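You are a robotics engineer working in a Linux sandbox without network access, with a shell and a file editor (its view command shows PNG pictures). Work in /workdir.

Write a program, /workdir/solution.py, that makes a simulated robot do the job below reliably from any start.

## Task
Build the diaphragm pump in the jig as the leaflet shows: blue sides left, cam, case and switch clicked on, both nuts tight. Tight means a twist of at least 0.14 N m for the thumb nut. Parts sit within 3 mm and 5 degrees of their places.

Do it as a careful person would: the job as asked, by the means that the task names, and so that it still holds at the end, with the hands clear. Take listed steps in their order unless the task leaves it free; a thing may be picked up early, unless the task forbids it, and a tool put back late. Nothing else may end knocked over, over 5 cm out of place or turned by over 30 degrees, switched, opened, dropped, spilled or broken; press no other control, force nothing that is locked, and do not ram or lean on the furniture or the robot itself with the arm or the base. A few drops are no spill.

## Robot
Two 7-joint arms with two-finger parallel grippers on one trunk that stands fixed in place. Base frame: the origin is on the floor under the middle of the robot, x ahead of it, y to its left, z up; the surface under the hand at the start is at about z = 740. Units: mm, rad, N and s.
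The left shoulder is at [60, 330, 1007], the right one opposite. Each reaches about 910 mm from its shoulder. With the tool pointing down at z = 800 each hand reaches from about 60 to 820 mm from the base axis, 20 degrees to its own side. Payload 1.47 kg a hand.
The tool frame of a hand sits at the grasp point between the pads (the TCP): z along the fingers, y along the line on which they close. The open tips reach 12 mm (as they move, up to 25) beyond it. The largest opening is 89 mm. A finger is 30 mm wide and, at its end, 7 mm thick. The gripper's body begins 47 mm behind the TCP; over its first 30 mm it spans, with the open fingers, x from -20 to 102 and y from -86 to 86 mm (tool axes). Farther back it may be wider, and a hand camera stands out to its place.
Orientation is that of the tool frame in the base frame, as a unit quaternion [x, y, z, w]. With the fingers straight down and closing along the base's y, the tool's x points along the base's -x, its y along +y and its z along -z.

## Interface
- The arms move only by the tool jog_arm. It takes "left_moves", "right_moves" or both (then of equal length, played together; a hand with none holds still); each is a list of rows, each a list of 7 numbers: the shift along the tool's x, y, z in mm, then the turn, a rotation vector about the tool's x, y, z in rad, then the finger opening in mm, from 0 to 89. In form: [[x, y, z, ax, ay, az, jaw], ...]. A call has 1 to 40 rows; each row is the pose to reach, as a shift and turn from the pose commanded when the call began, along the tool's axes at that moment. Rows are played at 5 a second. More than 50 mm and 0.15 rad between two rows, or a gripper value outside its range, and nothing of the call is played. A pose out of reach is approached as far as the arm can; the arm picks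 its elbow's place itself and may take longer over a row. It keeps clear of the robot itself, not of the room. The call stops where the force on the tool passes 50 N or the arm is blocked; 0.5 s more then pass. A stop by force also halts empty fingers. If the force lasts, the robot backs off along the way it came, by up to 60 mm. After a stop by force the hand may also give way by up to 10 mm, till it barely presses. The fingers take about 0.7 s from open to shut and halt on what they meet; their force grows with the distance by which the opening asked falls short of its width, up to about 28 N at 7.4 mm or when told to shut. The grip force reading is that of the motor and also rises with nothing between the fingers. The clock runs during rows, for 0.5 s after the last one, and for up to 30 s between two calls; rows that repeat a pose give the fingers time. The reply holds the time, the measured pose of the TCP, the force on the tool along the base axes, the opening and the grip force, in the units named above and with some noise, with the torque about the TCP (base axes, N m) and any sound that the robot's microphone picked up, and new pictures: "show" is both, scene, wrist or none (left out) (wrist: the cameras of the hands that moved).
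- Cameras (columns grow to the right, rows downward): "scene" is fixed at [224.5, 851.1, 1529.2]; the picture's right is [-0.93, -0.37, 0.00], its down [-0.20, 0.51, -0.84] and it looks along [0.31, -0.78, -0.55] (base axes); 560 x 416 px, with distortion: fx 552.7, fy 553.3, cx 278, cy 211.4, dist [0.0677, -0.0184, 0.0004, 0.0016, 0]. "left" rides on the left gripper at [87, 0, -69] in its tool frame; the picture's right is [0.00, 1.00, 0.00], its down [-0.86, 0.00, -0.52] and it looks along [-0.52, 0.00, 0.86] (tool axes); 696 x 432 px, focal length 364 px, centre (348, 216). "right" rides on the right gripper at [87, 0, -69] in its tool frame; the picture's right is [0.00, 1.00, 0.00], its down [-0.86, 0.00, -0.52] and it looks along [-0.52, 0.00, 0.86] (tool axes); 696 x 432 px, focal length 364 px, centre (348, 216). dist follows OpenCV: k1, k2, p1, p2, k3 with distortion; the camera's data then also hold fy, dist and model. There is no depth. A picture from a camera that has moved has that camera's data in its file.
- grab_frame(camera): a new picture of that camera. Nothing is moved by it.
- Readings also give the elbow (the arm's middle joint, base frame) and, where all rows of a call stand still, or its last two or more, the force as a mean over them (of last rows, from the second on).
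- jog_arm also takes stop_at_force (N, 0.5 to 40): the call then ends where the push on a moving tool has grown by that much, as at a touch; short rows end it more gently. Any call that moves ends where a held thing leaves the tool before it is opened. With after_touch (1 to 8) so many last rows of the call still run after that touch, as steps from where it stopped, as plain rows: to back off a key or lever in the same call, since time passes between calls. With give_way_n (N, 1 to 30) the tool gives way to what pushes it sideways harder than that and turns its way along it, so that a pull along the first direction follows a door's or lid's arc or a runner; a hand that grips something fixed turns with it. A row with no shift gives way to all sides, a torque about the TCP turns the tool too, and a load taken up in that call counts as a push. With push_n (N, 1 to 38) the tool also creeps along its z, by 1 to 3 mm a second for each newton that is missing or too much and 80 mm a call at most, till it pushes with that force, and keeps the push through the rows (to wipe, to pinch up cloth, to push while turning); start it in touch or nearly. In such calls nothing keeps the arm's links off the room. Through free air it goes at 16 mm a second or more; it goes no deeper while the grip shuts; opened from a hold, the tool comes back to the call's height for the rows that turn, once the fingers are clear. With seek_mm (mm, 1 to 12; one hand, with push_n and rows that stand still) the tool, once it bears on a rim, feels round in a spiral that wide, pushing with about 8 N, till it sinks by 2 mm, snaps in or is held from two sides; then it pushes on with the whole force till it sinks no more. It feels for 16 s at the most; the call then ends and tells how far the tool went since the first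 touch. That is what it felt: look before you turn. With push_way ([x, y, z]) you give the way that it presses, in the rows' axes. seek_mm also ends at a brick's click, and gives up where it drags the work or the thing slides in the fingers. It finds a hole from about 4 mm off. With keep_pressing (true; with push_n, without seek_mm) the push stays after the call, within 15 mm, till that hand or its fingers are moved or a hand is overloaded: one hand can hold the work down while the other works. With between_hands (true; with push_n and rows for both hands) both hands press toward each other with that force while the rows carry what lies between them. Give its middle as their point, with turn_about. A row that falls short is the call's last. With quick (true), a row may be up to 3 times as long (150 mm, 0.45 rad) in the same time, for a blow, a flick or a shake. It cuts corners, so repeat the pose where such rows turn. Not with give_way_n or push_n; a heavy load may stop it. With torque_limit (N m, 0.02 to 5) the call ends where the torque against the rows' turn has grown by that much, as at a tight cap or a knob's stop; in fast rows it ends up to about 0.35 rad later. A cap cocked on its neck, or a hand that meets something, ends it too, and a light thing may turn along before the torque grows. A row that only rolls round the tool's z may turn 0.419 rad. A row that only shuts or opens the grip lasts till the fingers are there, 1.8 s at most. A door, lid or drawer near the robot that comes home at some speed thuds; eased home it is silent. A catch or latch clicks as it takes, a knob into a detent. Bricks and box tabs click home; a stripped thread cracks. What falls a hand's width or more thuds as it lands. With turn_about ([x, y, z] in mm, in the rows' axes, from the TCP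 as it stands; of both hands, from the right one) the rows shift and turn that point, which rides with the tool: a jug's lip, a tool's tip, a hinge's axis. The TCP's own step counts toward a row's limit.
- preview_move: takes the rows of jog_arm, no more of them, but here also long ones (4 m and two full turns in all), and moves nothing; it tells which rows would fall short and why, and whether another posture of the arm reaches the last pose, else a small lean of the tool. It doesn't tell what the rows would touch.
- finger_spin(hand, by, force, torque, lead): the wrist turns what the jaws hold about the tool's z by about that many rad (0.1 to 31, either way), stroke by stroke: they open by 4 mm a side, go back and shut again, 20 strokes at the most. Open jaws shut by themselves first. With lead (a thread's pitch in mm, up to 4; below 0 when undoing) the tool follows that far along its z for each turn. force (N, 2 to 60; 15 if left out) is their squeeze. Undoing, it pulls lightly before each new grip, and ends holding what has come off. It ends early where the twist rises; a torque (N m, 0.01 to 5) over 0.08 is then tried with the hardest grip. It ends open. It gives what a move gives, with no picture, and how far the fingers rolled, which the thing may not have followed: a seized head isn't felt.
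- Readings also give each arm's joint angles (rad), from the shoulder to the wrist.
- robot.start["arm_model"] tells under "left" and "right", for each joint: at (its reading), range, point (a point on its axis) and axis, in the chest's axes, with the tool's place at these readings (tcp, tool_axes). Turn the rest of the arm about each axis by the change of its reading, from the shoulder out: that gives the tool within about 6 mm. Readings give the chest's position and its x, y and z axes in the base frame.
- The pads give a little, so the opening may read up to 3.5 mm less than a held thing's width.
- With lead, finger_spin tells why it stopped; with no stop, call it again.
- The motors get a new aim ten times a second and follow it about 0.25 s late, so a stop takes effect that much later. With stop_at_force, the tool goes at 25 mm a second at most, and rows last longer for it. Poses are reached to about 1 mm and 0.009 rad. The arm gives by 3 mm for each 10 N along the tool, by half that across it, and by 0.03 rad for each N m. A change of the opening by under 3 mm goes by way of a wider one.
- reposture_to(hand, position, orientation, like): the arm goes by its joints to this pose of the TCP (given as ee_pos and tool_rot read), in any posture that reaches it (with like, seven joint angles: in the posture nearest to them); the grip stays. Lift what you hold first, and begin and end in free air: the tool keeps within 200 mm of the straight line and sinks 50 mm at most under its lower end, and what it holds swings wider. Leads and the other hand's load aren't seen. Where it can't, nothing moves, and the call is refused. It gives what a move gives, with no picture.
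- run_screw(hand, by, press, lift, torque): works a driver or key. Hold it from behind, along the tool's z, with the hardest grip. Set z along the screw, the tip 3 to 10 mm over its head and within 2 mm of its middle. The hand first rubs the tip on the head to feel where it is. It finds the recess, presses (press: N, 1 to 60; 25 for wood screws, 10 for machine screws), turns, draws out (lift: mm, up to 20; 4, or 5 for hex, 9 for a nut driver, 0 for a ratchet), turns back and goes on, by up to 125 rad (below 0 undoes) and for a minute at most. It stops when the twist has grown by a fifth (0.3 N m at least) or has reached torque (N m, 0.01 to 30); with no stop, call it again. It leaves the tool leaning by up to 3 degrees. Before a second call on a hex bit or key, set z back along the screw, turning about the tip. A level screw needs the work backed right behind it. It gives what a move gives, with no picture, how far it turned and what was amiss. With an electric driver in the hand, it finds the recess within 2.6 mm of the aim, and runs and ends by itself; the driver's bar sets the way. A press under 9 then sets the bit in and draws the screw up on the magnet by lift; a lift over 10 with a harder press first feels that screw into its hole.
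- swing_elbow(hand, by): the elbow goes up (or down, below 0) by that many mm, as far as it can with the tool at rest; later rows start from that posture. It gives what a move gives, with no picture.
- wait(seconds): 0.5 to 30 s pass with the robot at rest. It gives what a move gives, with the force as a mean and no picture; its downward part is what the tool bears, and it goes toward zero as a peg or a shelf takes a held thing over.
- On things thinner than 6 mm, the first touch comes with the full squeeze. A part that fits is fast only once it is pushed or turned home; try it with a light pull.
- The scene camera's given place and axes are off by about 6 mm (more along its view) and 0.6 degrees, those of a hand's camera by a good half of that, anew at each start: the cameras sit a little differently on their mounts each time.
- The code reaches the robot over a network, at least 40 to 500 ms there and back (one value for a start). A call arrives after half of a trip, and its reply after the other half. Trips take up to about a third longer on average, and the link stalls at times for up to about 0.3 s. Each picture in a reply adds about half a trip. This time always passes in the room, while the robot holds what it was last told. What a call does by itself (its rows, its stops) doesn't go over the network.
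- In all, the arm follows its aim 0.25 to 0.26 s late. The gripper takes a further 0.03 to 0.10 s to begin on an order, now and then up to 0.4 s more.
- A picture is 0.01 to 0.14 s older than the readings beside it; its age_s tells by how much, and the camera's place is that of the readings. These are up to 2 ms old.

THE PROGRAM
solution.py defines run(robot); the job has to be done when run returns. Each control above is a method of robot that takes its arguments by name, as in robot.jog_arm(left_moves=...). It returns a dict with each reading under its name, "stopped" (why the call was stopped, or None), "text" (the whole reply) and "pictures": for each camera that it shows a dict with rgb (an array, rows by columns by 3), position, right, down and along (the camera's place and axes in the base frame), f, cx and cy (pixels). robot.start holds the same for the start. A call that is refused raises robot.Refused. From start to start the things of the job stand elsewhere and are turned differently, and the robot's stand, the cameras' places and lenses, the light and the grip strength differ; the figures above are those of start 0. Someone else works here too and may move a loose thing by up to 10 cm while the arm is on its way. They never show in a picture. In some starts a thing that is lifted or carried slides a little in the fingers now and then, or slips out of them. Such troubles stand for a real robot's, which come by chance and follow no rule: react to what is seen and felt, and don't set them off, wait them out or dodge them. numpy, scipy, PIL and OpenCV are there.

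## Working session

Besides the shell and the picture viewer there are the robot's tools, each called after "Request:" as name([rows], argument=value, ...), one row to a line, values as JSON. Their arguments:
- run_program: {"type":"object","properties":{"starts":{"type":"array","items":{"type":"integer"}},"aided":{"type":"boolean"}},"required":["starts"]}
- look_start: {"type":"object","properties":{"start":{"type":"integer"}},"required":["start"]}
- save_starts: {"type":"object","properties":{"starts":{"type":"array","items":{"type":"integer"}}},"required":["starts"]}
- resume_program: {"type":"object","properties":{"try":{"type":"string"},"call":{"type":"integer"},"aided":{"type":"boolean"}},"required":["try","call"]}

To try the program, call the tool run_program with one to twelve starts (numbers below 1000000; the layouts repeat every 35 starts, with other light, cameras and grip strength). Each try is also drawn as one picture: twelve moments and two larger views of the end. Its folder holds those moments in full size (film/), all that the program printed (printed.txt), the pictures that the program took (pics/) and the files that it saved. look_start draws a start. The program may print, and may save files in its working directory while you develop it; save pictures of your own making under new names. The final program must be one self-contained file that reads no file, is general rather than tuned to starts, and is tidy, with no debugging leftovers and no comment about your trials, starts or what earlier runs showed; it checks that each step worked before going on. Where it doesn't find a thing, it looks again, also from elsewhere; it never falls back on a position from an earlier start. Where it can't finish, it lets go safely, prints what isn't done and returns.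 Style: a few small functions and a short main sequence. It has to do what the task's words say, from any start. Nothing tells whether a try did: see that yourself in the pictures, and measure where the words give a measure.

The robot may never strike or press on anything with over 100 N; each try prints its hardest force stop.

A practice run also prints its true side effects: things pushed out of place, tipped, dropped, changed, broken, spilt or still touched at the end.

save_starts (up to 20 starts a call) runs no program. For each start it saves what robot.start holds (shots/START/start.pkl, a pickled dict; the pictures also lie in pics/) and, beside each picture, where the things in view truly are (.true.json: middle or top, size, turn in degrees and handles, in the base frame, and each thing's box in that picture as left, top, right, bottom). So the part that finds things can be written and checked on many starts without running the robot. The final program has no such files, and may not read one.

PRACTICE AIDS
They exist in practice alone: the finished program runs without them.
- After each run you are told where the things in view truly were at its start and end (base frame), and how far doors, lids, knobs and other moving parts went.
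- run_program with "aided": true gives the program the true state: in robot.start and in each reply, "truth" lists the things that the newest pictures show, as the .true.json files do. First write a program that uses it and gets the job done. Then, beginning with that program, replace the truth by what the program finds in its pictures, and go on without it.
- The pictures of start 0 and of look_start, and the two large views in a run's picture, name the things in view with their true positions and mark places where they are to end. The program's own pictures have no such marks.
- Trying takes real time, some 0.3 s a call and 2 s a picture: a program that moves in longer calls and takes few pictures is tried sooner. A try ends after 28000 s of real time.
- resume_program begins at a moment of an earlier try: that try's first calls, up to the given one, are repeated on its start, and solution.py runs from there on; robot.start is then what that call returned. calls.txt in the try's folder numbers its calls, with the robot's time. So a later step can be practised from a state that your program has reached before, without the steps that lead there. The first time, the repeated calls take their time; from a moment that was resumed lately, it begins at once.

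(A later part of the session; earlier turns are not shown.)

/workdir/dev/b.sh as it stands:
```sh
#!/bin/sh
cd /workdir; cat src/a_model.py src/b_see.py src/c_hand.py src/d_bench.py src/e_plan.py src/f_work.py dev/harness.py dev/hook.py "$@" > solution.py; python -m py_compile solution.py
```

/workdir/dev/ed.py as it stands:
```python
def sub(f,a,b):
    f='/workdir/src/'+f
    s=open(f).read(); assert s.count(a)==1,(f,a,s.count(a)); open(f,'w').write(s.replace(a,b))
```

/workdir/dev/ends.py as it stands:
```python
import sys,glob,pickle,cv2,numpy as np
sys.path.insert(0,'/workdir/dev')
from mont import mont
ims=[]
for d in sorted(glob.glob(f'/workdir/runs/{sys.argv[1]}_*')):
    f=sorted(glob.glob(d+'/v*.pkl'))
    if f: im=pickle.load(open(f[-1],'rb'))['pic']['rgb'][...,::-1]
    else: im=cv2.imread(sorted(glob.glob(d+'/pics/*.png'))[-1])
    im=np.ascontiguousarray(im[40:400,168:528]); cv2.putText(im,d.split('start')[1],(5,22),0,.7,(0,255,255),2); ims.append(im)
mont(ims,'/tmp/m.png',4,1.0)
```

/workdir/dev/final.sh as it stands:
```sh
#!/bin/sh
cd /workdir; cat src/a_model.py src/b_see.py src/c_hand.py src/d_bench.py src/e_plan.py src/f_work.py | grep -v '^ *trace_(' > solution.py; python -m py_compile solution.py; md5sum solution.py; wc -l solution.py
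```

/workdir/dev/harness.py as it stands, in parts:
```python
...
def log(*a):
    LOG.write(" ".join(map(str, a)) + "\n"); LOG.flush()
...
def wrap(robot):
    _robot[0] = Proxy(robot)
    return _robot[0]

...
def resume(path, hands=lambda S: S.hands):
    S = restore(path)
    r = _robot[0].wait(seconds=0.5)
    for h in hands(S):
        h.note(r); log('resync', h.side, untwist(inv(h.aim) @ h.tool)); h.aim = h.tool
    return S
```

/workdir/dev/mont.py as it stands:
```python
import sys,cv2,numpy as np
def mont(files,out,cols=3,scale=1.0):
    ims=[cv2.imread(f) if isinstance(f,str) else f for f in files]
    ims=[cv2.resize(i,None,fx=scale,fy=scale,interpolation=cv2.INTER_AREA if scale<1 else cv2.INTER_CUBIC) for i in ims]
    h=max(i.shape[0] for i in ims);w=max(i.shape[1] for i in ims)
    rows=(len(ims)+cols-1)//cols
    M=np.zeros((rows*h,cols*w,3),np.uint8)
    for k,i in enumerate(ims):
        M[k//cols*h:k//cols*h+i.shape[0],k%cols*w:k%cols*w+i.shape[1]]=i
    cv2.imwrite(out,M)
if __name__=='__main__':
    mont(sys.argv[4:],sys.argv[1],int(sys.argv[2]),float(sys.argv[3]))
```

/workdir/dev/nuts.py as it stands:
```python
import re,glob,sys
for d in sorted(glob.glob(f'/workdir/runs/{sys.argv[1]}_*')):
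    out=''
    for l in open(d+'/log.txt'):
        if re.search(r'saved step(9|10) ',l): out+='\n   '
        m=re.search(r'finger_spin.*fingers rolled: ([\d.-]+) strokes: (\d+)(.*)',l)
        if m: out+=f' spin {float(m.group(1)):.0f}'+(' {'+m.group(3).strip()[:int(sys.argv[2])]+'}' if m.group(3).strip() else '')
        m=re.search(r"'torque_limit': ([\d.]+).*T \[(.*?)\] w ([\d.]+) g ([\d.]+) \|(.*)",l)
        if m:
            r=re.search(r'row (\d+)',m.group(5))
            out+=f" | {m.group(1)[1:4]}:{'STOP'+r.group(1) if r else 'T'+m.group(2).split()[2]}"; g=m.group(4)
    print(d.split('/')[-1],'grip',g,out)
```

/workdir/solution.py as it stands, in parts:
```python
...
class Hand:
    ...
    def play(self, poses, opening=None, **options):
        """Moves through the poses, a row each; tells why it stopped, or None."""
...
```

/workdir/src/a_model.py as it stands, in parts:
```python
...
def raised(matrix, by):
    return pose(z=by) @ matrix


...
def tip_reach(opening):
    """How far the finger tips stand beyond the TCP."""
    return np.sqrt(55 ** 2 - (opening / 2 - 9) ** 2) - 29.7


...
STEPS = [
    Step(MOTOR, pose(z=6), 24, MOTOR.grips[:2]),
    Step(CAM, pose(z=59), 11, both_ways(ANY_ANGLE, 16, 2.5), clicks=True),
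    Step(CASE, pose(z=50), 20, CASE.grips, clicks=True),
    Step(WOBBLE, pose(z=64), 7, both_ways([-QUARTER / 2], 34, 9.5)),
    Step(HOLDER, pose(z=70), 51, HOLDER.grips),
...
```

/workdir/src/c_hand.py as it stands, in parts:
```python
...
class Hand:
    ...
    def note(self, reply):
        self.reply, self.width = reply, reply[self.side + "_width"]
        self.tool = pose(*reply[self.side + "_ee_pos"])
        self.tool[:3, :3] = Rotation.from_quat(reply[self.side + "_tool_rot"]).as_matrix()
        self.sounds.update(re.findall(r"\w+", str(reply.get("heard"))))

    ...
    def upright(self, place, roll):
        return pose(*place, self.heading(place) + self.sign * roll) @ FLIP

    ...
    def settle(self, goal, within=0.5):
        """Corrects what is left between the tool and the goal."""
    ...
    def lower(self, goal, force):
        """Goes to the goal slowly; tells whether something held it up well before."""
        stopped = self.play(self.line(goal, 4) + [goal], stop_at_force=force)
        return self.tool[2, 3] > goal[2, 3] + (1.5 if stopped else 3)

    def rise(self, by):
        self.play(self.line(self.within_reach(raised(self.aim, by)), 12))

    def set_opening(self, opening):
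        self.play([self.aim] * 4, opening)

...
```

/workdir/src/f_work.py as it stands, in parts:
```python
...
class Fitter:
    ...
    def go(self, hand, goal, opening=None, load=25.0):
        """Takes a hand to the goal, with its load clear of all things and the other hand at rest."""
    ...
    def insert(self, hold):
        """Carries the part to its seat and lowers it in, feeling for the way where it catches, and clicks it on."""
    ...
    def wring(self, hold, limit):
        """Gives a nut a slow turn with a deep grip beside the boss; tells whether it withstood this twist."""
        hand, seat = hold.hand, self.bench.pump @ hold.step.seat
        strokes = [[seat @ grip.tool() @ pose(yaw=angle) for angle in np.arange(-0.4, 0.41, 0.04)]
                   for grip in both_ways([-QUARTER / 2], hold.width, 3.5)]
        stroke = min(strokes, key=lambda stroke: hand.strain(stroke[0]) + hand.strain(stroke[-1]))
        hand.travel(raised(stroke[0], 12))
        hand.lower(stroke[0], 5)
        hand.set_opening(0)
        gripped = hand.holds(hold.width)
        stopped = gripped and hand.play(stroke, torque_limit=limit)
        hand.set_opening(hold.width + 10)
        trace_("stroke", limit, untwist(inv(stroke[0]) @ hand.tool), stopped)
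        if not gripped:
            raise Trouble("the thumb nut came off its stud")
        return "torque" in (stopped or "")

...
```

```bash
cd /workdir; cat > dev/x_tight.py <<'E'

import glob
def _nuts(hand):
    hand.rise(50)
    r = hand.robot.grab_frame(camera=hand.side); t = r.get('truth') or []; t = t['things'] if isinstance(t, dict) else t
    head = [x['yaw'] for x in t if x['name'] == 'pump head']
    log('   NUTS', head, [(x['centre'], x['yaw'] - head[0]) for x in t if x['name'] == 'thumb nut' and x['centre'][2] > 800])
def run(robot):
    wrap(robot)
    try:
        F = resume(glob.glob(f'/workdir/runs/{NAME}/st_step11_*.pkl')[0])
        hand = F.busy
        for st in STEPS[9:11]:
            for tq in (None, 0.14, 0.17, 0.22, 0.28):
                seat = F.bench.pump @ st.seat
                goal = hand.upright((*seat[:2, 3], seat[2, 3] + 10 + tip_reach(22)), 1.5)
                F.go(hand, raised(goal, 30), 33); hand.lower(goal, 5); hand.settle(goal)
                if tq:
                    hand.note(hand.robot.finger_spin(hand=hand.side, by=2, lead=0.1, force=25, torque=tq)); hand.aim = hand.tool
                    hand.set_opening(33)
                _nuts(hand)
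    except Exception:
        log(traceback.format_exc()); raise
NAME = '046_start128'
E
sh dev/b.sh dev/x_tight.py; ls runs/046_start128/st_step11*
```

```text
runs/046_start128/st_step11_644.pkl
```

Request:
resume_program(try="046_start128", call=644, aided=true)

```text
start 128: the program ran to its end; ended at 1932 s after 74 calls; force stops 0; side effects: none; picture: runs/047_start128/film.png
truly, at the start (base frame, mm): large motor middle [732.0, -91.0, 772.0], turned -170.0 degrees; wobble plate middle [667.0, 229.0, 748.0], turned -114.0 degrees; diaphragm holder middle [456.0, 105.0, 747.0], turned -129.0 degrees; valve plate middle [743.0, -245.0, 746.0], turned -118.0 degrees; blue inlet valve middle [474.0, 188.0, 748.0], turned 152.0 degrees; red outlet valve middle [681.0, -84.0, 748.0], turned 143.0 degrees; pump head middle [647.0, -192.0, 751.0], turned -108.0 degrees; brass cam middle [736.0, 204.0, 745.0], turned 55.0 degrees; crank case middle [658.0, 139.0, 775.0], turned -111.0 degrees; thumb nut middle [572.0, 49.0, 747.0], turned -25.0 degrees; thumb nut middle [602.0, -88.0, 747.0], turned 155.0 degrees; pressure switch middle [576.0, -192.0, 753.0], turned 157.0 degrees; piped intake weight middle [707.0, 314.0, 757.0], turned 90.0 degrees
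truly, at the end (base frame, mm): large motor middle [660.0, 25.0, 778.0], turned -93.0 degrees; diaphragm holder middle [660.0, 25.0, 817.0], turned -92.0 degrees; valve plate middle [660.0, 25.0, 830.0], turned -92.0 degrees; pump head middle [660.0, 25.0, 847.0], turned -93.0 degrees; crank case middle [660.0, 25.0, 826.0], turned -93.0 degrees; thumb nut middle [642.0, 45.0, 859.0], turned -71.0 degrees; thumb nut middle [678.0, 5.0, 859.0], turned 109.0 degrees; pressure switch middle [576.0, -192.0, 753.0], turned 157.0 degrees; pump leaflet middle [939.0, 18.0, 873.0], turned -90.0 degrees; piped intake weight middle [707.0, 314.0, 757.0], turned 90.0 degrees; leaded lamp plate middle [767.0, 355.0, 770.0], turned -90.0 degrees; short intake tube middle [712.0, 365.0, 760.0]; piped bottle collar middle [743.0, 392.0, 770.0], turned -90.0 degrees
```

```bash
cd /workdir; grep -E 'NUTS|finger_spin|Error|resync' runs/047_start128/log.txt | cut -c1-300
```

```text
resync left [-0.06  0.05 -0.53  0.   -0.   -0.  ]
resync right [0.35 0.29 0.07 0.   0.   0.  ]
   NUTS [-93.0] [([642.0, 45.0, 859.0], 25.0), ([678.0, 5.0, 859.0], 204.0)]
   #657 t1751 finger_spin left {'by': 2, 'lead': 0.1, 'force': 25, 'torque': 0.14} pos [642.6  45.5 887.7] F [-0.5  0.2 -1.4] T [ 0.01 -0.04 -0.01] w 32.6 g 0.2 | fingers rolled: 0.349 strokes: 2 stopped: the twist at the wrist rose to the torque asked for
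   NUTS [-90.0] [([642.0, 44.0, 859.0], 24.0), ([679.0, 6.0, 859.0], 204.0)]
   #667 t1776 finger_spin left {'by': 2, 'lead': 0.1, 'force': 25, 'torque': 0.17} pos [641.3  45.5 888.1] F [ 1.4  0.  -0.4] T [ 0.   -0.02  0.01] w 32.6 g 0.0 | fingers rolled: 0.192 strokes: 2 stopped: the twist at the wrist rose to the torque asked for
   NUTS [-90.0] [([642.0, 44.0, 859.0], 24.0), ([679.0, 6.0, 859.0], 204.0)]
   #677 t1804 finger_spin left {'by': 2, 'lead': 0.1, 'force': 25, 'torque': 0.22} pos [642.4  45.3 887.7] F [-0.1  0.   1. ] T [-0.01  0.   -0.02] w 33.4 g 0.1 | fingers rolled: 0.785 strokes: 2 stopped: the twist at the wrist rose to the torque asked for
   NUTS [-93.0] [([642.0, 45.0, 859.0], 23.0), ([678.0, 5.0, 859.0], 204.0)]
   #684 t1828 finger_spin left {'by': 2, 'lead': 0.1, 'force': 25, 'torque': 0.28} pos [641.7  44.9 887. ] F [ 0.7  0.2 -0.9] T [-0.02 -0.03 -0.04] w 32.9 g 0.0 | fingers rolled: 2.007 strokes: 3
   NUTS [-93.0] [([642.0, 45.0, 859.0], 22.0), ([678.0, 5.0, 859.0], 204.0)]
   NUTS [-93.0] [([642.0, 45.0, 859.0], 22.0), ([678.0, 5.0, 859.0], 204.0)]
   #697 t1860 finger_spin left {'by': 2, 'lead': 0.1, 'force': 25, 'torque': 0.14} pos [677.6   4.8 887.6] F [ 0.2 -0.7  0. ] T [ 0.02 -0.02  0.02] w 32.9 g 0.1 | fingers rolled: 0.384 strokes: 2 stopped: the twist at the wrist rose to the torque asked for
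   NUTS [-90.0] [([641.0, 44.0, 859.0], 22.0), ([679.0, 6.0, 859.0], 204.0)]
   #703 t1881 finger_spin left {'by': 2, 'lead': 0.1, 'force': 25, 'torque': 0.17} pos [677.2   4.7 886.9] F [-0.2 -0.4 -0.4] T [ 0.   -0.02  0.02] w 33.7 g 0.1 | fingers rolled: 0.209 strokes: 2 stopped: the twist at the wrist rose to the torque asked for
   NUTS [-89.0] [([641.0, 44.0, 859.0], 21.0), ([679.0, 6.0, 859.0], 203.0)]
   #709 t1905 finger_spin left {'by': 2, 'lead': 0.1, 'force': 25, 'torque': 0.22} pos [677.6   4.5 887.5] F [1.5 0.2 0. ] T [ 0.    0.   -0.01] w 33.7 g 0.1 | fingers rolled: 0.96 strokes: 2 stopped: the twist at the wrist rose to the torque asked for
   NUTS [-91.0] [([641.0, 45.0, 859.0], 22.0), ([678.0, 6.0, 859.0], 203.0)]
   #715 t1928 finger_spin left {'by': 2, 'lead': 0.1, 'force': 25, 'torque': 0.28} pos [678.1   5.4 887.1] F [ 0.2  1.2 -0.6] T [-0.01 -0.04  0.01] w 33.7 g 0.2 | fingers rolled: 2.007 strokes: 2
   NUTS [-93.0] [([642.0, 45.0, 859.0], 22.0), ([678.0, 5.0, 859.0], 202.0)]
```

```bash
cd /workdir; sh dev/final.sh; awk 'length>120' solution.py; sh dev/b.sh
```

```text
7de65ef39ea0b40617c1853a503965e7  solution.py
1570 solution.py
```

Request:
run_program(starts=[136,137,138,139,140,141,142,143,144,145,146,147])

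```text
start 136: the program ran to its end; ended at 1758 s after 736 calls; force stops 0; side effects: none; picture: runs/048_start136/film.png
truly, at the start (base frame, mm): large motor middle [723.0, 223.0, 772.0], turned -77.0 degrees; wobble plate middle [605.0, 322.0, 748.0], turned 3.0 degrees; diaphragm holder middle [471.0, 92.0, 747.0], turned 56.0 degrees; valve plate middle [732.0, 57.0, 746.0], turned 76.0 degrees; blue inlet valve middle [462.0, -127.0, 748.0], turned 91.0 degrees; red outlet valve middle [537.0, -162.0, 748.0], turned 144.0 degrees; pump head middle [728.0, -78.0, 751.0], turned -67.0 degrees; brass cam middle [698.0, 177.0, 745.0], turned -15.0 degrees; crank case middle [540.0, 283.0, 775.0], turned 95.0 degrees; thumb nut middle [555.0, -8.0, 747.0], turned 170.0 degrees; thumb nut middle [415.0, 6.0, 747.0], turned 22.0 degrees; pressure switch middle [620.0, -43.0, 753.0], turned 71.0 degrees; piped intake weight middle [657.0, 414.0, 757.0], turned 90.0 degrees
truly, at the end (base frame, mm): large motor middle [610.0, 125.0, 778.0], turned -89.0 degrees; diaphragm holder middle [610.0, 125.0, 817.0], turned 90.0 degrees; valve plate middle [610.0, 125.0, 830.0], turned -90.0 degrees; pump head middle [610.0, 125.0, 847.0], turned -90.0 degrees; crank case middle [610.0, 125.0, 826.0], turned 89.0 degrees; thumb nut middle [591.0, 144.0, 859.0], turned 159.0 degrees; thumb nut middle [629.0, 106.0, 859.0], turned 158.0 degrees; pressure switch middle [610.0, 125.0, 865.0], turned 150.0 degrees; piped intake weight middle [657.0, 414.0, 757.0], turned 90.0 degrees; short intake tube middle [662.0, 465.0, 760.0]; leaded lamp plate middle [717.0, 455.0, 770.0], turned -90.0 degrees
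Mishap: the motor slid in the fingers.
Mishap: the crank case slid in the fingers.
Mishap: a move was stopped in row 8 (right hand): the held thing left the tool.
Mishap: a move was stopped in row 9 (left hand): the held thing left the tool.
The pump is built.

start 137: the program ran to its end; ended at 1243 s after 500 calls; force stops 0; side effects: none; picture: runs/048_start137/film.png
truly, at the start (base frame, mm): large motor middle [503.0, 126.0, 772.0], turned 43.0 degrees; wobble plate middle [533.0, 13.0, 748.0], turned -106.0 degrees; diaphragm holder middle [408.0, -57.0, 747.0], turned 87.0 degrees; valve plate middle [740.0, 64.0, 746.0], turned -114.0 degrees; blue inlet valve middle [572.0, -66.0, 748.0], turned 118.0 degrees; red outlet valve middle [537.0, -185.0, 748.0], turned 153.0 degrees; pump head middle [711.0, -172.0, 751.0], turned 142.0 degrees; brass cam middle [625.0, 181.0, 745.0], turned 22.0 degrees; crank case middle [485.0, 207.0, 775.0], turned -164.0 degrees; thumb nut middle [494.0, 72.0, 747.0], turned 95.0 degrees; thumb nut middle [625.0, -92.0, 747.0], turned 150.0 degrees; pressure switch middle [720.0, -87.0, 753.0], turned 62.0 degrees; piped intake weight middle [657.0, 314.0, 757.0], turned 90.0 degrees; short intake tube middle [662.0, 365.0, 760.0]
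truly, at the end (base frame, mm): diaphragm holder middle [611.0, 25.0, 817.0], turned 90.0 degrees; valve plate middle [611.0, 26.0, 830.0], turned -90.0 degrees; pump head middle [611.0, 26.0, 847.0], turned -90.0 degrees; crank case middle [610.0, 26.0, 826.0], turned -90.0 degrees; thumb nut middle [591.0, 45.0, 859.0], turned 34.0 degrees; thumb nut middle [630.0, 7.0, 859.0], turned 100.0 degrees; pressure switch middle [611.0, 26.0, 865.0], turned 85.0 degrees; short intake tube middle [662.0, 365.0, 760.0]; piped intake weight middle [657.0, 314.0, 757.0], turned 90.0 degrees; leaded battery cell middle [667.0, 488.0, 765.0], turned -180.0 degrees; piped bottle collar middle [693.0, 392.0, 770.0], turned -90.0 degrees; red cell wire middle [684.0, 472.0, 757.0]; black cell wire middle [686.0, 467.0, 757.0]; short feed tube middle [719.0, 400.0, 773.0]; leaded lamp plate middle [717.0, 355.0, 770.0], turned -90.0 degrees; black lamp wire middle [761.0, 461.0, 759.0]
The pump is built.

start 138: the program ran to its end; ended at 1655 s after 562 calls; force stops 0; side effects: none; picture: runs/048_start138/film.png
truly, at the start (base frame, mm): large motor middle [527.0, 41.0, 772.0], turned 165.0 degrees; wobble plate middle [504.0, -54.0, 748.0], turned 97.0 degrees; diaphragm holder middle [723.0, 112.0, 747.0], turned 38.0 degrees; valve plate middle [727.0, -154.0, 746.0], turned 98.0 degrees; blue inlet valve middle [630.0, -299.0, 748.0], turned -74.0 degrees; red outlet valve middle [419.0, -124.0, 748.0], turned 23.0 degrees; pump head middle [765.0, -357.0, 751.0], turned -101.0 degrees; brass cam middle [703.0, 9.0, 745.0], turned 43.0 degrees; crank case middle [637.0, 93.0, 775.0], turned -93.0 degrees; thumb nut middle [644.0, -167.0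, 747.0], turned -117.0 degrees; thumb nut middle [526.0, -189.0, 747.0], turned -45.0 degrees; pressure switch middle [487.0, -268.0, 753.0], turned 170.0 degrees; piped intake weight middle [657.0, 214.0, 757.0], turned 90.0 degrees; short intake tube middle [662.0, 265.0, 760.0]; leaded lamp plate middle [717.0, 255.0, 770.0], turned -90.0 degrees; black cell wire middle [686.0, 367.0, 757.0]
truly, at the end (base frame, mm): diaphragm holder middle [610.0, -75.0, 817.0], turned 90.0 degrees; valve plate middle [610.0, -75.0, 830.0], turned -90.0 degrees; pump head middle [610.0, -75.0, 847.0], turned -90.0 degrees; crank case middle [610.0, -75.0, 826.0], turned -90.0 degrees; thumb nut middle [629.0, -94.0, 859.0], turned -143.0 degrees; pump clamp middle [495.0, 540.0, 752.0], turned -90.0 degrees; leaded battery cell middle [667.0, 388.0, 765.0], turned -180.0 degrees; red cell wire middle [684.0, 372.0, 757.0]; short intake tube middle [662.0, 265.0, 760.0]; black cell wire middle [686.0, 367.0, 757.0]; bare housing half middle [545.0, 605.0, 748.0], turned -90.0 degrees; piped bottle collar middle [693.0, 292.0, 770.0], turned -90.0 degrees; leaded pump middle [717.0, 348.0, 770.0], turned -90.0 degrees; leaded switch panel middle [717.0, 444.0, 770.0], turned -90.0 degrees; short feed tube middle [719.0, 300.0, 773.0]; black motor wire middle [737.0, 415.0, 762.0]
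Mishap: a move was stopped in row 9 (right hand): the held thing left the tool.
Mishap: the pump head slid in the fingers.
The pump is built.

start 139: the program ran to its end; ended at 1634 s after 672 calls; force stops 0; side effects: none; picture: runs/048_start139/film.png
truly, at the start (base frame, mm): large motor middle [732.0, -69.0, 772.0], turned 17.0 degrees; wobble plate middle [526.0, 244.0, 748.0], turned 52.0 degrees; diaphragm holder middle [756.0, 160.0, 747.0], turned 153.0 degrees; valve plate middle [588.0, -10.0, 746.0], turned -71.0 degrees; blue inlet valve middle [811.0, -93.0, 748.0], turned 119.0 degrees; red outlet valve middle [633.0, -100.0, 748.0], turned -5.0 degrees; pump head middle [496.0, -96.0, 751.0], turned -6.0 degrees; brass cam middle [686.0, 240.0, 745.0], turned -54.0 degrees; crank case middle [782.0, 321.0, 775.0], turned 37.0 degrees; thumb nut middle [578.0, 67.0, 747.0], turned -105.0 degrees; thumb nut middle [477.0, 57.0, 747.0], turned 13.0 degrees; pressure switch middle [655.0, -49.0, 753.0], turned 135.0 degrees
truly, at the end (base frame, mm): large motor middle [660.0, 126.0, 778.0], turned 90.0 degrees; diaphragm holder middle [661.0, 125.0, 817.0], turned 90.0 degrees; valve plate middle [660.0, 125.0, 830.0], turned -90.0 degrees; pump head middle [660.0, 126.0, 847.0], turned -90.0 degrees; crank case middle [660.0, 126.0, 826.0], turned 90.0 degrees; thumb nut middle [641.0, 145.0, 859.0], turned -126.0 degrees; thumb nut middle [679.0, 107.0, 859.0], turned -1.0 degrees; pressure switch middle [660.0, 126.0, 865.0], turned -146.0 degrees; piped intake weight middle [707.0, 414.0, 757.0], turned 90.0 degrees; short intake tube middle [712.0, 465.0, 760.0]; piped bottle collar middle [743.0, 492.0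, 770.0], turned -90.0 degrees; leaded lamp plate middle [767.0, 455.0, 770.0], turned -90.0 degrees; leaded battery cell middle [717.0, 588.0, 765.0], turned -180.0 degrees; pump clamp middle [545.0, 740.0, 752.0], turned -90.0 degrees; short feed tube middle [769.0, 500.0, 773.0]; black cell wire middle [736.0, 567.0, 757.0]
Mishap: the diaphragm holder slid in the fingers.
Mishap: a move was stopped in row 9 (right hand): the held thing left the tool.
The pump is built.

start 140: the program ran to its end; ended at 1345 s after 556 calls; force stops 0; side effects: none; picture: runs/048_start140/film.png
truly, at the start (base frame, mm): large motor middle [715.0, 124.0, 772.0], turned 113.0 degrees; wobble plate middle [430.0, -7.0, 748.0], turned 107.0 degrees; diaphragm holder middle [521.0, 93.0, 747.0], turned 146.0 degrees; valve plate middle [747.0, -146.0, 746.0], turned 117.0 degrees; blue inlet valve middle [587.0, 5.0, 748.0], turned 171.0 degrees; red outlet valve middle [517.0, 0.0, 748.0], turned -25.0 degrees; pump head middle [673.0, -258.0, 751.0], turned -154.0 degrees; brass cam middle [754.0, 30.0, 745.0], turned 76.0 degrees; crank case middle [625.0, 106.0, 775.0], turned 34.0 degrees; thumb nut middle [534.0, -88.0, 747.0], turned -44.0 degrees; thumb nut middle [591.0, -129.0, 747.0], turned 128.0 degrees; pressure switch middle [562.0, -219.0, 753.0], turned -111.0 degrees; piped intake weight middle [707.0, 264.0, 757.0], turned 90.0 degrees; short intake tube middle [712.0, 315.0, 760.0]
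truly, at the end (base frame, mm): large motor middle [660.0, -25.0, 778.0], turned 91.0 degrees; diaphragm holder middle [660.0, -24.0, 817.0], turned 90.0 degrees; valve plate middle [660.0, -24.0, 830.0], turned -90.0 degrees; blue inlet valve middle [660.0, -13.0, 838.0], turned 58.0 degrees; pump head middle [660.0, -24.0, 847.0], turned -90.0 degrees; brass cam middle [660.0, -25.0, 805.0], turned 67.0 degrees; crank case middle [660.0, -25.0, 826.0], turned 90.0 degrees; thumb nut middle [679.0, -44.0, 859.0], turned -78.0 degrees; thumb nut middle [641.0, -6.0, 859.0], turned 107.0 degrees; pressure switch middle [660.0, -24.0, 865.0], turned -78.0 degrees; pump clamp middle [545.0, 590.0, 752.0], turned -90.0 degrees; leaded battery cell middle [717.0, 438.0, 765.0], turned -180.0 degrees; short intake tube middle [712.0, 315.0, 760.0]; piped intake weight middle [707.0, 264.0, 757.0], turned 90.0 degrees; red cell wire middle [734.0, 422.0, 757.0]; black cell wire middle [736.0, 417.0, 757.0]
Mishap: the pump head slid in the fingers.
The pump is built.

start 141: the program ran to its end; ended at 1652 s after 667 calls; force stops 0; side effects: none; picture: runs/048_start141/film.png
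truly, at the start (base frame, mm): large motor middle [547.0, 223.0, 772.0], turned -14.0 degrees; wobble plate middle [558.0, 125.0, 748.0], turned -67.0 degrees; diaphragm holder middle [442.0, 244.0, 747.0], turned -43.0 degrees; valve plate middle [675.0, -51.0, 746.0], turned 66.0 degrees; blue inlet valve middle [534.0, -4.0, 748.0], turned -40.0 degrees; red outlet valve middle [573.0, 178.0, 748.0], turned -1.0 degrees; pump head middle [790.0, 179.0, 751.0], turned -13.0 degrees; brass cam middle [695.0, 250.0, 745.0], turned -55.0 degrees; crank case middle [626.0, 309.0, 775.0], turned 76.0 degrees; thumb nut middle [468.0, 55.0, 747.0], turned 19.0 degrees; thumb nut middle [413.0, 66.0, 747.0], turned 9.0 degrees; pressure switch middle [592.0, -173.0, 753.0], turned 176.0 degrees; piped intake weight middle [707.0, 414.0, 757.0], turned 90.0 degrees; short intake tube middle [712.0, 465.0, 760.0]
truly, at the end (base frame, mm): diaphragm holder middle [660.0, 125.0, 817.0], turned -89.0 degrees; valve plate middle [660.0, 126.0, 830.0], turned -89.0 degrees; pump head middle [660.0, 126.0, 847.0], turned -89.0 degrees; crank case middle [660.0, 125.0, 826.0], turned 90.0 degrees; thumb nut middle [641.0, 144.0, 859.0], turned 10.0 degrees; thumb nut middle [679.0, 106.0, 859.0], turned -45.0 degrees; pressure switch middle [660.0, 126.0, 865.0], turned -73.0 degrees; piped intake weight middle [707.0, 414.0, 757.0], turned 90.0 degrees; short intake tube middle [712.0, 465.0, 760.0]; piped bottle collar middle [743.0, 492.0, 770.0], turned -90.0 degrees; leaded lamp plate middle [767.0, 455.0, 770.0], turned -90.0 degrees; leaded battery cell middle [717.0, 588.0, 765.0], turned -180.0 degrees; pump clamp middle [545.0, 740.0, 752.0], turned -90.0 degrees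; short feed tube middle [769.0, 500.0, 773.0]; black cell wire middle [736.0, 567.0, 757.0]; red cell wire middle [734.0, 572.0, 757.0]
Mishap: the fingers missed the blue inlet valve.
Mishap: a move was stopped in row 14 (left hand): the held thing left the tool.
Mishap: the pump head slid in the fingers.
Mishap: a move was stopped in row 19 (left hand): the held thing left the tool.
The pump is built.

start 142: the program ran to its end; ended at 1521 s after 567 calls; force stops 0; side effects: none; picture: runs/048_start142/film.png
truly, at the start (base frame, mm): large motor middle [531.0, 51.0, 772.0], turned -116.0 degrees; wobble plate middle [734.0, -161.0, 748.0], turned 77.0 degrees; diaphragm holder middle [522.0, -77.0, 747.0], turned 4.0 degrees; valve plate middle [776.0, 75.0, 746.0], turned 55.0 degrees; blue inlet valve middle [578.0, 224.0, 748.0], turned -12.0 degrees; red outlet valve middle [704.0, 117.0, 748.0], turned -135.0 degrees; pump head middle [734.0, -240.0, 751.0], turned 8.0 degrees; brass cam middle [754.0, -28.0, 745.0], turned 32.0 degrees; crank case middle [682.0, 188.0, 775.0], turned -111.0 degrees; thumb nut middle [496.0, -10.0, 747.0], turned 100.0 degrees; thumb nut middle [628.0, -81.0, 747.0], turned 80.0 degrees; pressure switch middle [584.0, -191.0, 753.0], turned -166.0 degrees; piped intake weight middle [707.0, 314.0, 757.0], turned 90.0 degrees; short intake tube middle [712.0, 365.0, 760.0]
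truly, at the end (base frame, mm): large motor middle [660.0, 26.0, 778.0], turned -91.0 degrees; diaphragm holder middle [660.0, 26.0, 817.0], turned 90.0 degrees; valve plate middle [661.0, 25.0, 830.0], turned -90.0 degrees; pump head middle [660.0, 25.0, 847.0], turned -91.0 degrees; crank case middle [660.0, 26.0, 826.0], turned -90.0 degrees; thumb nut middle [679.0, 7.0, 859.0], turned 51.0 degrees; thumb nut middle [641.0, 45.0, 859.0], turned 36.0 degrees; pressure switch middle [660.0, 25.0, 865.0], turned -144.0 degrees; short intake tube middle [712.0, 365.0, 760.0]; piped intake weight middle [707.0, 314.0, 757.0], turned 90.0 degrees; leaded lamp plate middle [767.0, 355.0, 770.0], turned -90.0 degrees
The pump is built.

start 143: the program ran to its end; ended at 1368 s after 564 calls; force stops 0; side effects: none; picture: runs/048_start143/film.png
truly, at the start (base frame, mm): large motor middle [708.0, 53.0, 772.0], turned 166.0 degrees; wobble plate middle [729.0, 230.0, 748.0], turned -8.0 degrees; diaphragm holder middle [418.0, 141.0, 747.0], turned 62.0 degrees; valve plate middle [416.0, -69.0, 746.0], turned 150.0 degrees; blue inlet valve middle [500.0, -262.0, 748.0], turned -14.0 degrees; red outlet valve middle [726.0, -49.0, 748.0], turned 117.0 degrees; pump head middle [797.0, -247.0, 751.0], turned -113.0 degrees; brass cam middle [747.0, 145.0, 745.0], turned 55.0 degrees; crank case middle [577.0, 163.0, 775.0], turned -130.0 degrees; thumb nut middle [536.0, -75.0, 747.0], turned 100.0 degrees; thumb nut middle [677.0, -53.0, 747.0], turned 175.0 degrees; pressure switch middle [543.0, -227.0, 753.0], turned 173.0 degrees; piped intake weight middle [657.0, 314.0, 757.0], turned 90.0 degrees; short intake tube middle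 [662.0, 365.0, 760.0]
truly, at the end (base frame, mm): large motor middle [610.0, 25.0, 778.0], turned -90.0 degrees; diaphragm holder middle [610.0, 25.0, 817.0], turned 91.0 degrees; valve plate middle [610.0, 25.0, 830.0], turned -89.0 degrees; red outlet valve middle [610.0, 15.0, 838.0], turned 142.0 degrees; pump head middle [609.0, 26.0, 847.0], turned -89.0 degrees; crank case middle [610.0, 25.0, 826.0], turned -90.0 degrees; thumb nut middle [629.0, 7.0, 859.0], turned 66.0 degrees; thumb nut middle [591.0, 44.0, 859.0], turned -141.0 degrees; pressure switch middle [609.0, 26.0, 865.0], turned -153.0 degrees; pump clamp middle [495.0, 640.0, 752.0], turned -90.0 degrees; short intake tube middle [662.0, 365.0, 760.0]; piped intake weight middle [657.0, 314.0, 757.0], turned 90.0 degrees; leaded battery cell middle [667.0, 488.0, 765.0], turned -180.0 degrees; piped bottle collar middle [693.0, 392.0, 770.0], turned -90.0 degrees; red cell wire middle [684.0, 472.0, 757.0]; black cell wire middle [686.0, 467.0, 757.0]
Mishap: a move was stopped in row 7 (right hand): the held thing left the tool.
The pump is built.

start 144: the program ran to its end; ended at 2265 s after 885 calls; force stops 0; side effects: none; picture: runs/048_start144/film.png
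truly, at the start (base frame, mm): large motor middle [452.0, 37.0, 772.0], turned -31.0 degrees; wobble plate middle [670.0, 119.0, 748.0], turned 158.0 degrees; diaphragm holder middle [353.0, 150.0, 747.0], turned 107.0 degrees; valve plate middle [670.0, -87.0, 746.0], turned 82.0 degrees; blue inlet valve middle [461.0, -76.0, 748.0], turned 64.0 degrees; red outlet valve middle [722.0, -211.0, 748.0], turned -149.0 degrees; pump head middle [368.0, -151.0, 751.0], turned -59.0 degrees; brass cam middle [709.0, 13.0, 745.0], turned 153.0 degrees; crank case middle [545.0, 139.0, 775.0], turned -76.0 degrees; thumb nut middle [529.0, 10.0, 747.0], turned -125.0 degrees; thumb nut middle [530.0, -93.0, 747.0], turned -16.0 degrees; pressure switch middle [635.0, -179.0, 753.0], turned -103.0 degrees; piped intake weight middle [657.0, 314.0, 757.0], turned 90.0 degrees; short intake tube middle [662.0, 365.0, 760.0]; leaded lamp plate middle [717.0, 355.0, 770.0], turned -90.0 degrees; piped bottle collar middle [693.0, 392.0, 770.0], turned -90.0 degrees
truly, at the end (base frame, mm): large motor middle [610.0, 25.0, 778.0], turned -91.0 degrees; diaphragm holder middle [610.0, 25.0, 817.0], turned 90.0 degrees; valve plate middle [610.0, 25.0, 830.0], turned -90.0 degrees; pump head middle [610.0, 25.0, 847.0], turned -90.0 degrees; crank case middle [610.0, 25.0, 826.0], turned -90.0 degrees; thumb nut middle [629.0, 6.0, 859.0], turned -168.0 degrees; thumb nut middle [591.0, 44.0, 859.0], turned -60.0 degrees; pressure switch middle [610.0, 25.0, 865.0], turned -81.0 degrees; pump clamp middle [495.0, 640.0, 752.0], turned -90.0 degrees; short intake tube middle [662.0, 365.0, 760.0]; piped intake weight middle [657.0, 314.0, 757.0], turned 90.0 degrees;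 leaded battery cell middle [667.0, 488.0, 765.0], turned -180.0 degrees; piped bottle collar middle [693.0, 392.0, 770.0], turned -90.0 degrees; red cell wire middle [684.0, 472.0, 757.0]; black cell wire middle [686.0, 467.0, 757.0]; short feed tube middle [719.0, 400.0, 773.0]
Mishap: the motor slid in the fingers.
Mishap: a move was stopped in row 8 (right hand): the held thing left the tool.
Mishap: the motor slid in the fingers.
Mishap: the cam slid in the fingers.
Mishap: a move was stopped in row 25 (right hand): the held thing left the tool.
Mishap: a move was stopped in row 11 (left hand): the held thing left the tool.
Not done: a thumb nut was not felt to be tight.

start 145: the program ran to its end; ended at 1558 s after 604 calls; force stops 0; side effects: none; picture: runs/048_start145/film.png
truly, at the start (base frame, mm): large motor middle [461.0, 162.0, 772.0], turned -124.0 degrees; wobble plate middle [561.0, 79.0, 748.0], turned -167.0 degrees; diaphragm holder middle [368.0, 265.0, 747.0], turned 80.0 degrees; valve plate middle [633.0, -46.0, 746.0], turned 57.0 degrees; blue inlet valve middle [685.0, 151.0, 748.0], turned 118.0 degrees; red outlet valve middle [467.0, 68.0, 748.0], turned -120.0 degrees; pump head middle [607.0, -151.0, 751.0], turned 171.0 degrees; brass cam middle [636.0, 225.0, 745.0], turned 91.0 degrees; crank case middle [610.0, 292.0, 775.0], turned -147.0 degrees; thumb nut middle [402.0, 179.0, 747.0], turned 152.0 degrees; thumb nut middle [442.0, 13.0, 747.0], turned -178.0 degrees; pressure switch middle [553.0, -73.0, 753.0], turned -47.0 degrees; piped intake weight middle [657.0, 414.0, 757.0], turned 90.0 degrees; short intake tube middle [662.0, 465.0, 760.0]; leaded lamp plate middle [717.0, 455.0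, 770.0], turned -90.0 degrees
truly, at the end (base frame, mm): large motor middle [610.0, 125.0, 778.0], turned -90.0 degrees; diaphragm holder middle [610.0, 125.0, 817.0], turned 90.0 degrees; valve plate middle [610.0, 125.0, 830.0], turned -90.0 degrees; pump head middle [610.0, 125.0, 847.0], turned -90.0 degrees; crank case middle [610.0, 125.0, 826.0], turned -90.0 degrees; thumb nut middle [629.0, 106.0, 859.0], turned 68.0 degrees; thumb nut middle [591.0, 144.0, 859.0], turned 132.0 degrees; pressure switch middle [610.0, 125.0, 865.0], turned 43.0 degrees; piped intake weight middle [657.0, 414.0, 757.0], turned 90.0 degrees; short intake tube middle [662.0, 465.0, 760.0]; leaded lamp plate middle [717.0, 455.0, 770.0], turned -90.0 degrees
Mishap: the motor slid in the fingers.
Mishap: a move was stopped in row 9 (left hand): the held thing left the tool.
The pump is built.

start 146: the program ran to its end; ended at 1181 s after 462 calls; force stops 0; side effects: none; picture: runs/048_start146/film.png
truly, at the start (base frame, mm): large motor middle [663.0, 64.0, 772.0], turned 108.0 degrees; wobble plate middle [649.0, -164.0, 748.0], turned -53.0 degrees; diaphragm holder middle [551.0, 156.0, 747.0], turned -101.0 degrees; valve plate middle [489.0, -8.0, 746.0], turned -127.0 degrees; blue inlet valve middle [698.0, 191.0, 748.0], turned 3.0 degrees; red outlet valve middle [723.0, -198.0, 748.0], turned 70.0 degrees; pump head middle [725.0, -67.0, 751.0], turned 77.0 degrees; brass cam middle [706.0, 126.0, 745.0], turned -66.0 degrees; crank case middle [635.0, 185.0, 775.0], turned 77.0 degrees; thumb nut middle [387.0, -35.0, 747.0], turned 133.0 degrees; thumb nut middle [517.0, -228.0, 747.0], turned 86.0 degrees; pressure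 switch middle [608.0, -244.0, 753.0], turned 80.0 degrees; piped intake weight middle [657.0, 264.0, 757.0], turned 90.0 degrees; short intake tube middle [662.0, 315.0, 760.0]; leaded lamp plate middle [717.0, 305.0, 770.0], turned -90.0 degrees; piped bottle collar middle [693.0, 342.0, 770.0], turned -90.0 degrees
truly, at the end (base frame, mm): diaphragm holder middle [609.0, -25.0, 817.0], turned -90.0 degrees; valve plate middle [610.0, -25.0, 830.0], turned -90.0 degrees; blue inlet valve middle [610.0, -14.0, 838.0], turned -33.0 degrees; pump head middle [610.0, -25.0, 847.0], turned -90.0 degrees; crank case middle [610.0, -25.0, 826.0], turned 90.0 degrees; thumb nut middle [629.0, -44.0, 859.0], turned 86.0 degrees; short intake tube middle [662.0, 315.0, 760.0]; red cell wire middle [684.0, 422.0, 757.0]; black cell wire middle [686.0, 417.0, 757.0]; piped bottle collar middle [693.0, 342.0, 770.0], turned -90.0 degrees; leaded pump middle [717.0, 398.0, 770.0], turned -90.0 degrees; short feed tube middle [719.0, 350.0, 773.0]; leaded lamp plate middle [717.0, 305.0, 770.0], turned -90.0 degrees; red motor wire middle [748.0, 466.0, 760.0]; black lamp wire middle [761.0, 411.0, 759.0]; red lamp wire middle [767.0, 410.0, 757.0]
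The pump is built.

start 147: the program ran to its end; ended at 1625 s after 558 calls; force stops 0; side effects: none; picture: runs/048_start147/film.png
truly, at the start (base frame, mm): large motor middle [806.0, 84.0, 772.0], turned -48.0 degrees; wobble plate middle [686.0, 317.0, 748.0], turned -37.0 degrees; diaphragm holder middle [512.0, 248.0, 747.0], turned 36.0 degrees; valve plate middle [699.0, -58.0, 746.0], turned -126.0 degrees; blue inlet valve middle [668.0, 258.0, 748.0], turned 179.0 degrees; red outlet valve middle [631.0, -130.0, 748.0], turned -74.0 degrees; pump head middle [552.0, -82.0, 751.0], turned -71.0 degrees; brass cam middle [720.0, 237.0, 745.0], turned -82.0 degrees; crank case middle [779.0, 220.0, 775.0], turned 94.0 degrees; thumb nut middle [509.0, 115.0, 747.0], turned 138.0 degrees; thumb nut middle [452.0, 94.0, 747.0], turned 136.0 degrees; pressure switch middle [537.0, 6.0, 753.0], turned -152.0 degrees
truly, at the end (base frame, mm): large motor middle [660.0, 126.0, 778.0], turned -90.0 degrees; diaphragm holder middle [661.0, 126.0, 817.0], turned 90.0 degrees; valve plate middle [661.0, 126.0, 830.0], turned -90.0 degrees; pump head middle [661.0, 126.0, 847.0], turned -90.0 degrees; crank case middle [660.0, 126.0, 826.0], turned 90.0 degrees; thumb nut middle [679.0, 107.0, 859.0], turned 119.0 degrees; thumb nut middle [641.0, 145.0, 859.0], turned 125.0 degrees; pressure switch middle [661.0, 126.0, 865.0], turned -74.0 degrees; piped intake weight middle [707.0, 414.0, 757.0], turned 90.0 degrees; short intake tube middle [712.0, 465.0, 760.0]; leaded lamp plate middle [767.0, 455.0, 770.0], turned -90.0 degrees
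The pump is built.
```

```bash
cd /workdir; python dev/nuts.py 048 14; grep -c -E 'pop|crack' runs/048_*/log.txt | tr '\n' ' '; python dev/ends.py 048
```

```text
048_start136 grip 27.8 
    spin 13 spin 13 spin 12 {stopped: the t} | .17:T0.21 | .17:T0.17 | .17:T0.17 | .17:T0.16 | .17:STOP10 | .25:T0.14 | .25:T0.11 | .25:T0.15
    spin 13 spin 13 spin 12 {stopped: the t} | .17:T0.16 | .17:T0.21 | .17:T0.19 | .17:T0.21 | .17:T0.16 | .17:STOP10 | .25:T0.16 | .25:T0.09 | .25:T0.1
048_start137 grip 27.7 
    spin 13 spin 13 spin 12 {stopped: the t} | .17:STOP8 | .25:T0.09 | .25:T0.05 | .25:T0.1
    spin 13 spin 13 spin 12 {stopped: the t} | .17:STOP5 | .25:T0.22 | .25:T0.25 | .25:T0.17
048_start138 grip 28.0 
    spin 13 spin 13 spin 12 {stopped: the t} | .17:T0.21 | .17:T0.26 | .17:T0.22 | .17:STOP5 | .25:T0.21 | .25:T0.23 | .25:T0.2
    spin 13 spin 13 spin 12 {stopped: the t} | .17:STOP4 | .25:T0.19 | .25:T0.2 | .25:T0.16
048_start139 grip 27.9 
    spin 13 spin 13 spin 12 {stopped: the t} | .17:T0.07 | .17:T0.06 | .17:T0.1 | .17:T0.12 | .17:T0.1 | .17:T0.13 | .17:T0.15 | .17:STOP3 | .25:STOP18 | .25:T0.18 | .25:T0.2
    spin 13 spin 13 spin 12 {stopped: the t} | .17:STOP9 | .25:T0.09 | .25:STOP14 | .25:T0.09
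048_start140 grip 27.9 
    spin 13 spin 13 spin 12 {stopped: the t} | .17:T0.17 | .17:STOP6 | .25:T0.2 | .25:T0.2 | .25:T0.24
    spin 13 spin 13 spin 12 {stopped: the t} | .17:T0.2 | .17:T0.17 | .17:STOP6 | .25:T0.18 | .25:T0.24 | .25:T0.24
048_start141 grip 27.9 
    spin 13 spin 13 spin 12 {stopped: the t} | .17:T0.15 | .17:STOP9 | .25:T0.18 | .25:T0.1 | .25:T0.1
    spin 13 spin 13 spin 12 {stopped: the t} | .17:T0.17 | .17:T0.17 | .17:STOP5 | .25:T0.17 | .25:T0.21 | .25:T0.21
048_start142 grip 28.2 
    spin 13 spin 13 spin 12 {stopped: the t} | .17:T0.18 | .17:T0.15 | .17:T0.13 | .17:T0.11 | .17:T0.12 | .17:STOP12 | .25:T0.07 | .25:T0.05 | .25:T0.
    spin 13 spin 13 spin 12 {stopped: the t} | .17:T0.07 | .17:T0.1 | .17:T0.09 | .17:T0.06 | .17:T0.11 | .17:T0.1 | .17:STOP4 | .25:T0.09 | .25:STOP5 | .25:T0.14
048_start143 grip 27.8 
    spin 13 spin 13 spin 12 {stopped: the t} | .17:T0.24 | .17:T0.16 | .17:STOP9 | .25:T0.13 | .25:T0.14 | .25:T0.1
    spin 13 spin 13 spin 12 {stopped: the t} | .17:T0.21 | .17:T0.18 | .17:T0.18 | .17:STOP11 | .25:T0.13 | .25:T0.1 | .25:T0.08
048_start144 grip 28.1 
    spin 13 spin 13 spin 12 {stopped: the t} | .17:T0.05 | .17:T0.05 | .17:T-0.03 | .17:STOP14 | .25:T0.03 | .25:T0.02 | .25:T0.05
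    spin 13 spin 13 spin 12 {stopped: the t} | .17:T0.09 | .17:T0.14 | .17:T0.11 | .17:T0.04 | .17:T0.04 | .17:T0.05 | .17:T-0.04 | .17:T0.03 | .17:T0.07 | .17:T0.08 | .17:T0.08 | .17:T0.08 | .17:T0.08 | .17:T0.12 | .17:T0.13 | .17:T0.12 | .17:T0.12 | .17:T0.14 | .17:T0.11 | .17:T0.13 | .17:T0.2 | .17:T0.15 | .17:T0.14 | .17:T0.18 | .17:T0.18 | .17:T0.2 | .17:T0.24 | .17:T0.26 | .17:T0.19 | .17:T0.19 | .25:T0.23 | .25:T0.16 | .25:T0.23
048_start145 grip 28.1 
    spin 13 spin 13 spin 12 {stopped: the t} | .17:T0.24 | .17:T0.21 | .17:STOP7 | .25:T0.19 | .25:T0.16 | .25:T0.13
    spin 13 spin 13 spin 12 {stopped: the t} | .17:T0.15 | .17:T0.16 | .17:T0.15 | .17:T0.1 | .17:T0.21 | .17:T0.15 | .17:T0.24 | .17:T0.22 | .17:T0.16 | .17:T0.17 | .17:T0.26 | .17:T0.21 | .17:STOP8 | .25:T0.15 | .25:T0.2 | .25:T0.11
048_start146 grip 27.1 
    spin 13 spin 13 spin 12 {stopped: the t} | .17:STOP5 | .25:T0.24 | .25:T0.21 | .25:T0.18
    spin 13 spin 13 spin 12 {stopped: the t} | .17:STOP7 | .25:T0.13 | .25:T0.1 | .25:T0.12
048_start147 grip 28.6 
    spin 13 spin 13 spin 12 {stopped: the t} | .17:STOP10 | .25:T0.04 | .25:T0.02 | .25:T0.01
    spin 13 spin 13 spin 12 {stopped: the t} | .17:T0.18 | .17:T0.13 | .17:T0.14 | .17:T0.08 | .17:T0.13 | .17:T0.08 | .17:T0.09 | .17:T0.04 | .17:T0.06 | .17:T0. | .17:T0.01 | .17:T0.06 | .17:STOP14 | .25:T0.07 | .25:T0.07 | .25:T0.08
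runs/048_start136/log.txt:0 runs/048_start137/log.txt:0 runs/048_start138/log.txt:0 runs/048_start139/log.txt:0 runs/048_start140/log.txt:0 runs/048_start141/log.txt:0 runs/048_start142/log.txt:0 runs/048_start143/log.txt:0 runs/048_start144/log.txt:0 runs/048_start145/log.txt:0 runs/048_start146/log.txt:0 runs/048_start147/log.txt:0 
```

View /tmp/m.png

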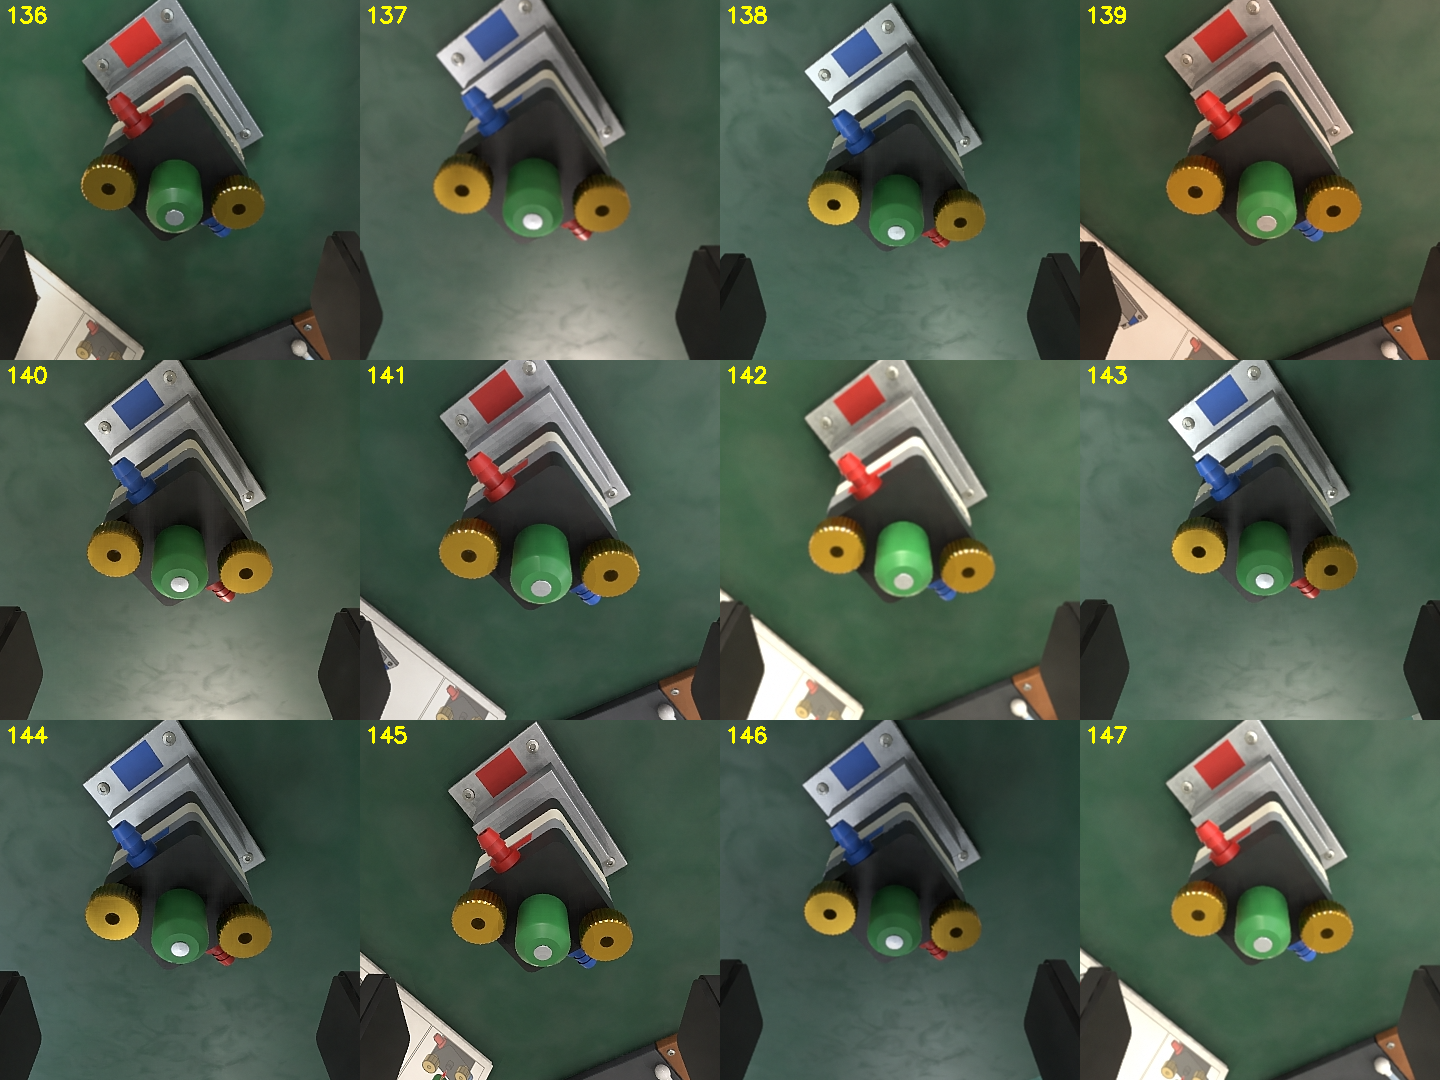

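```bash
cd /workdir; python - <<'E'
import sys; sys.path.insert(0,'dev')
from ed import sub
sub('f_work.py', '''        stopped = gripped and hand.play(stroke, torque_limit=limit)
        hand.set_opening(hold.width + 10)
''', '''        stopped = gripped and hand.play(stroke, torque_limit=limit)
        felt = hand.reply[hand.side + "_wrist_torque"][2]
        hand.set_opening(hold.width + 10)
''')
sub('f_work.py', '''return "torque" in (stopped or "")''', '''return "torque" in (stopped or "") or felt > limit''')
E
sh dev/final.sh; awk 'length>120' solution.py; python -m pyflakes solution.py 2>&1 | head; grep -n -i -E 'trace_|open\(|pickle|truth|debug|trial' solution.py; cp solution.py /tmp/solution_049.py; rm -rf /tmp/src_049; cp -r src /tmp/src_049
```

```text
f78399b377ad587027ea4032c5f10478  solution.py
1571 solution.py
python3.13: No module named pyflakes
```

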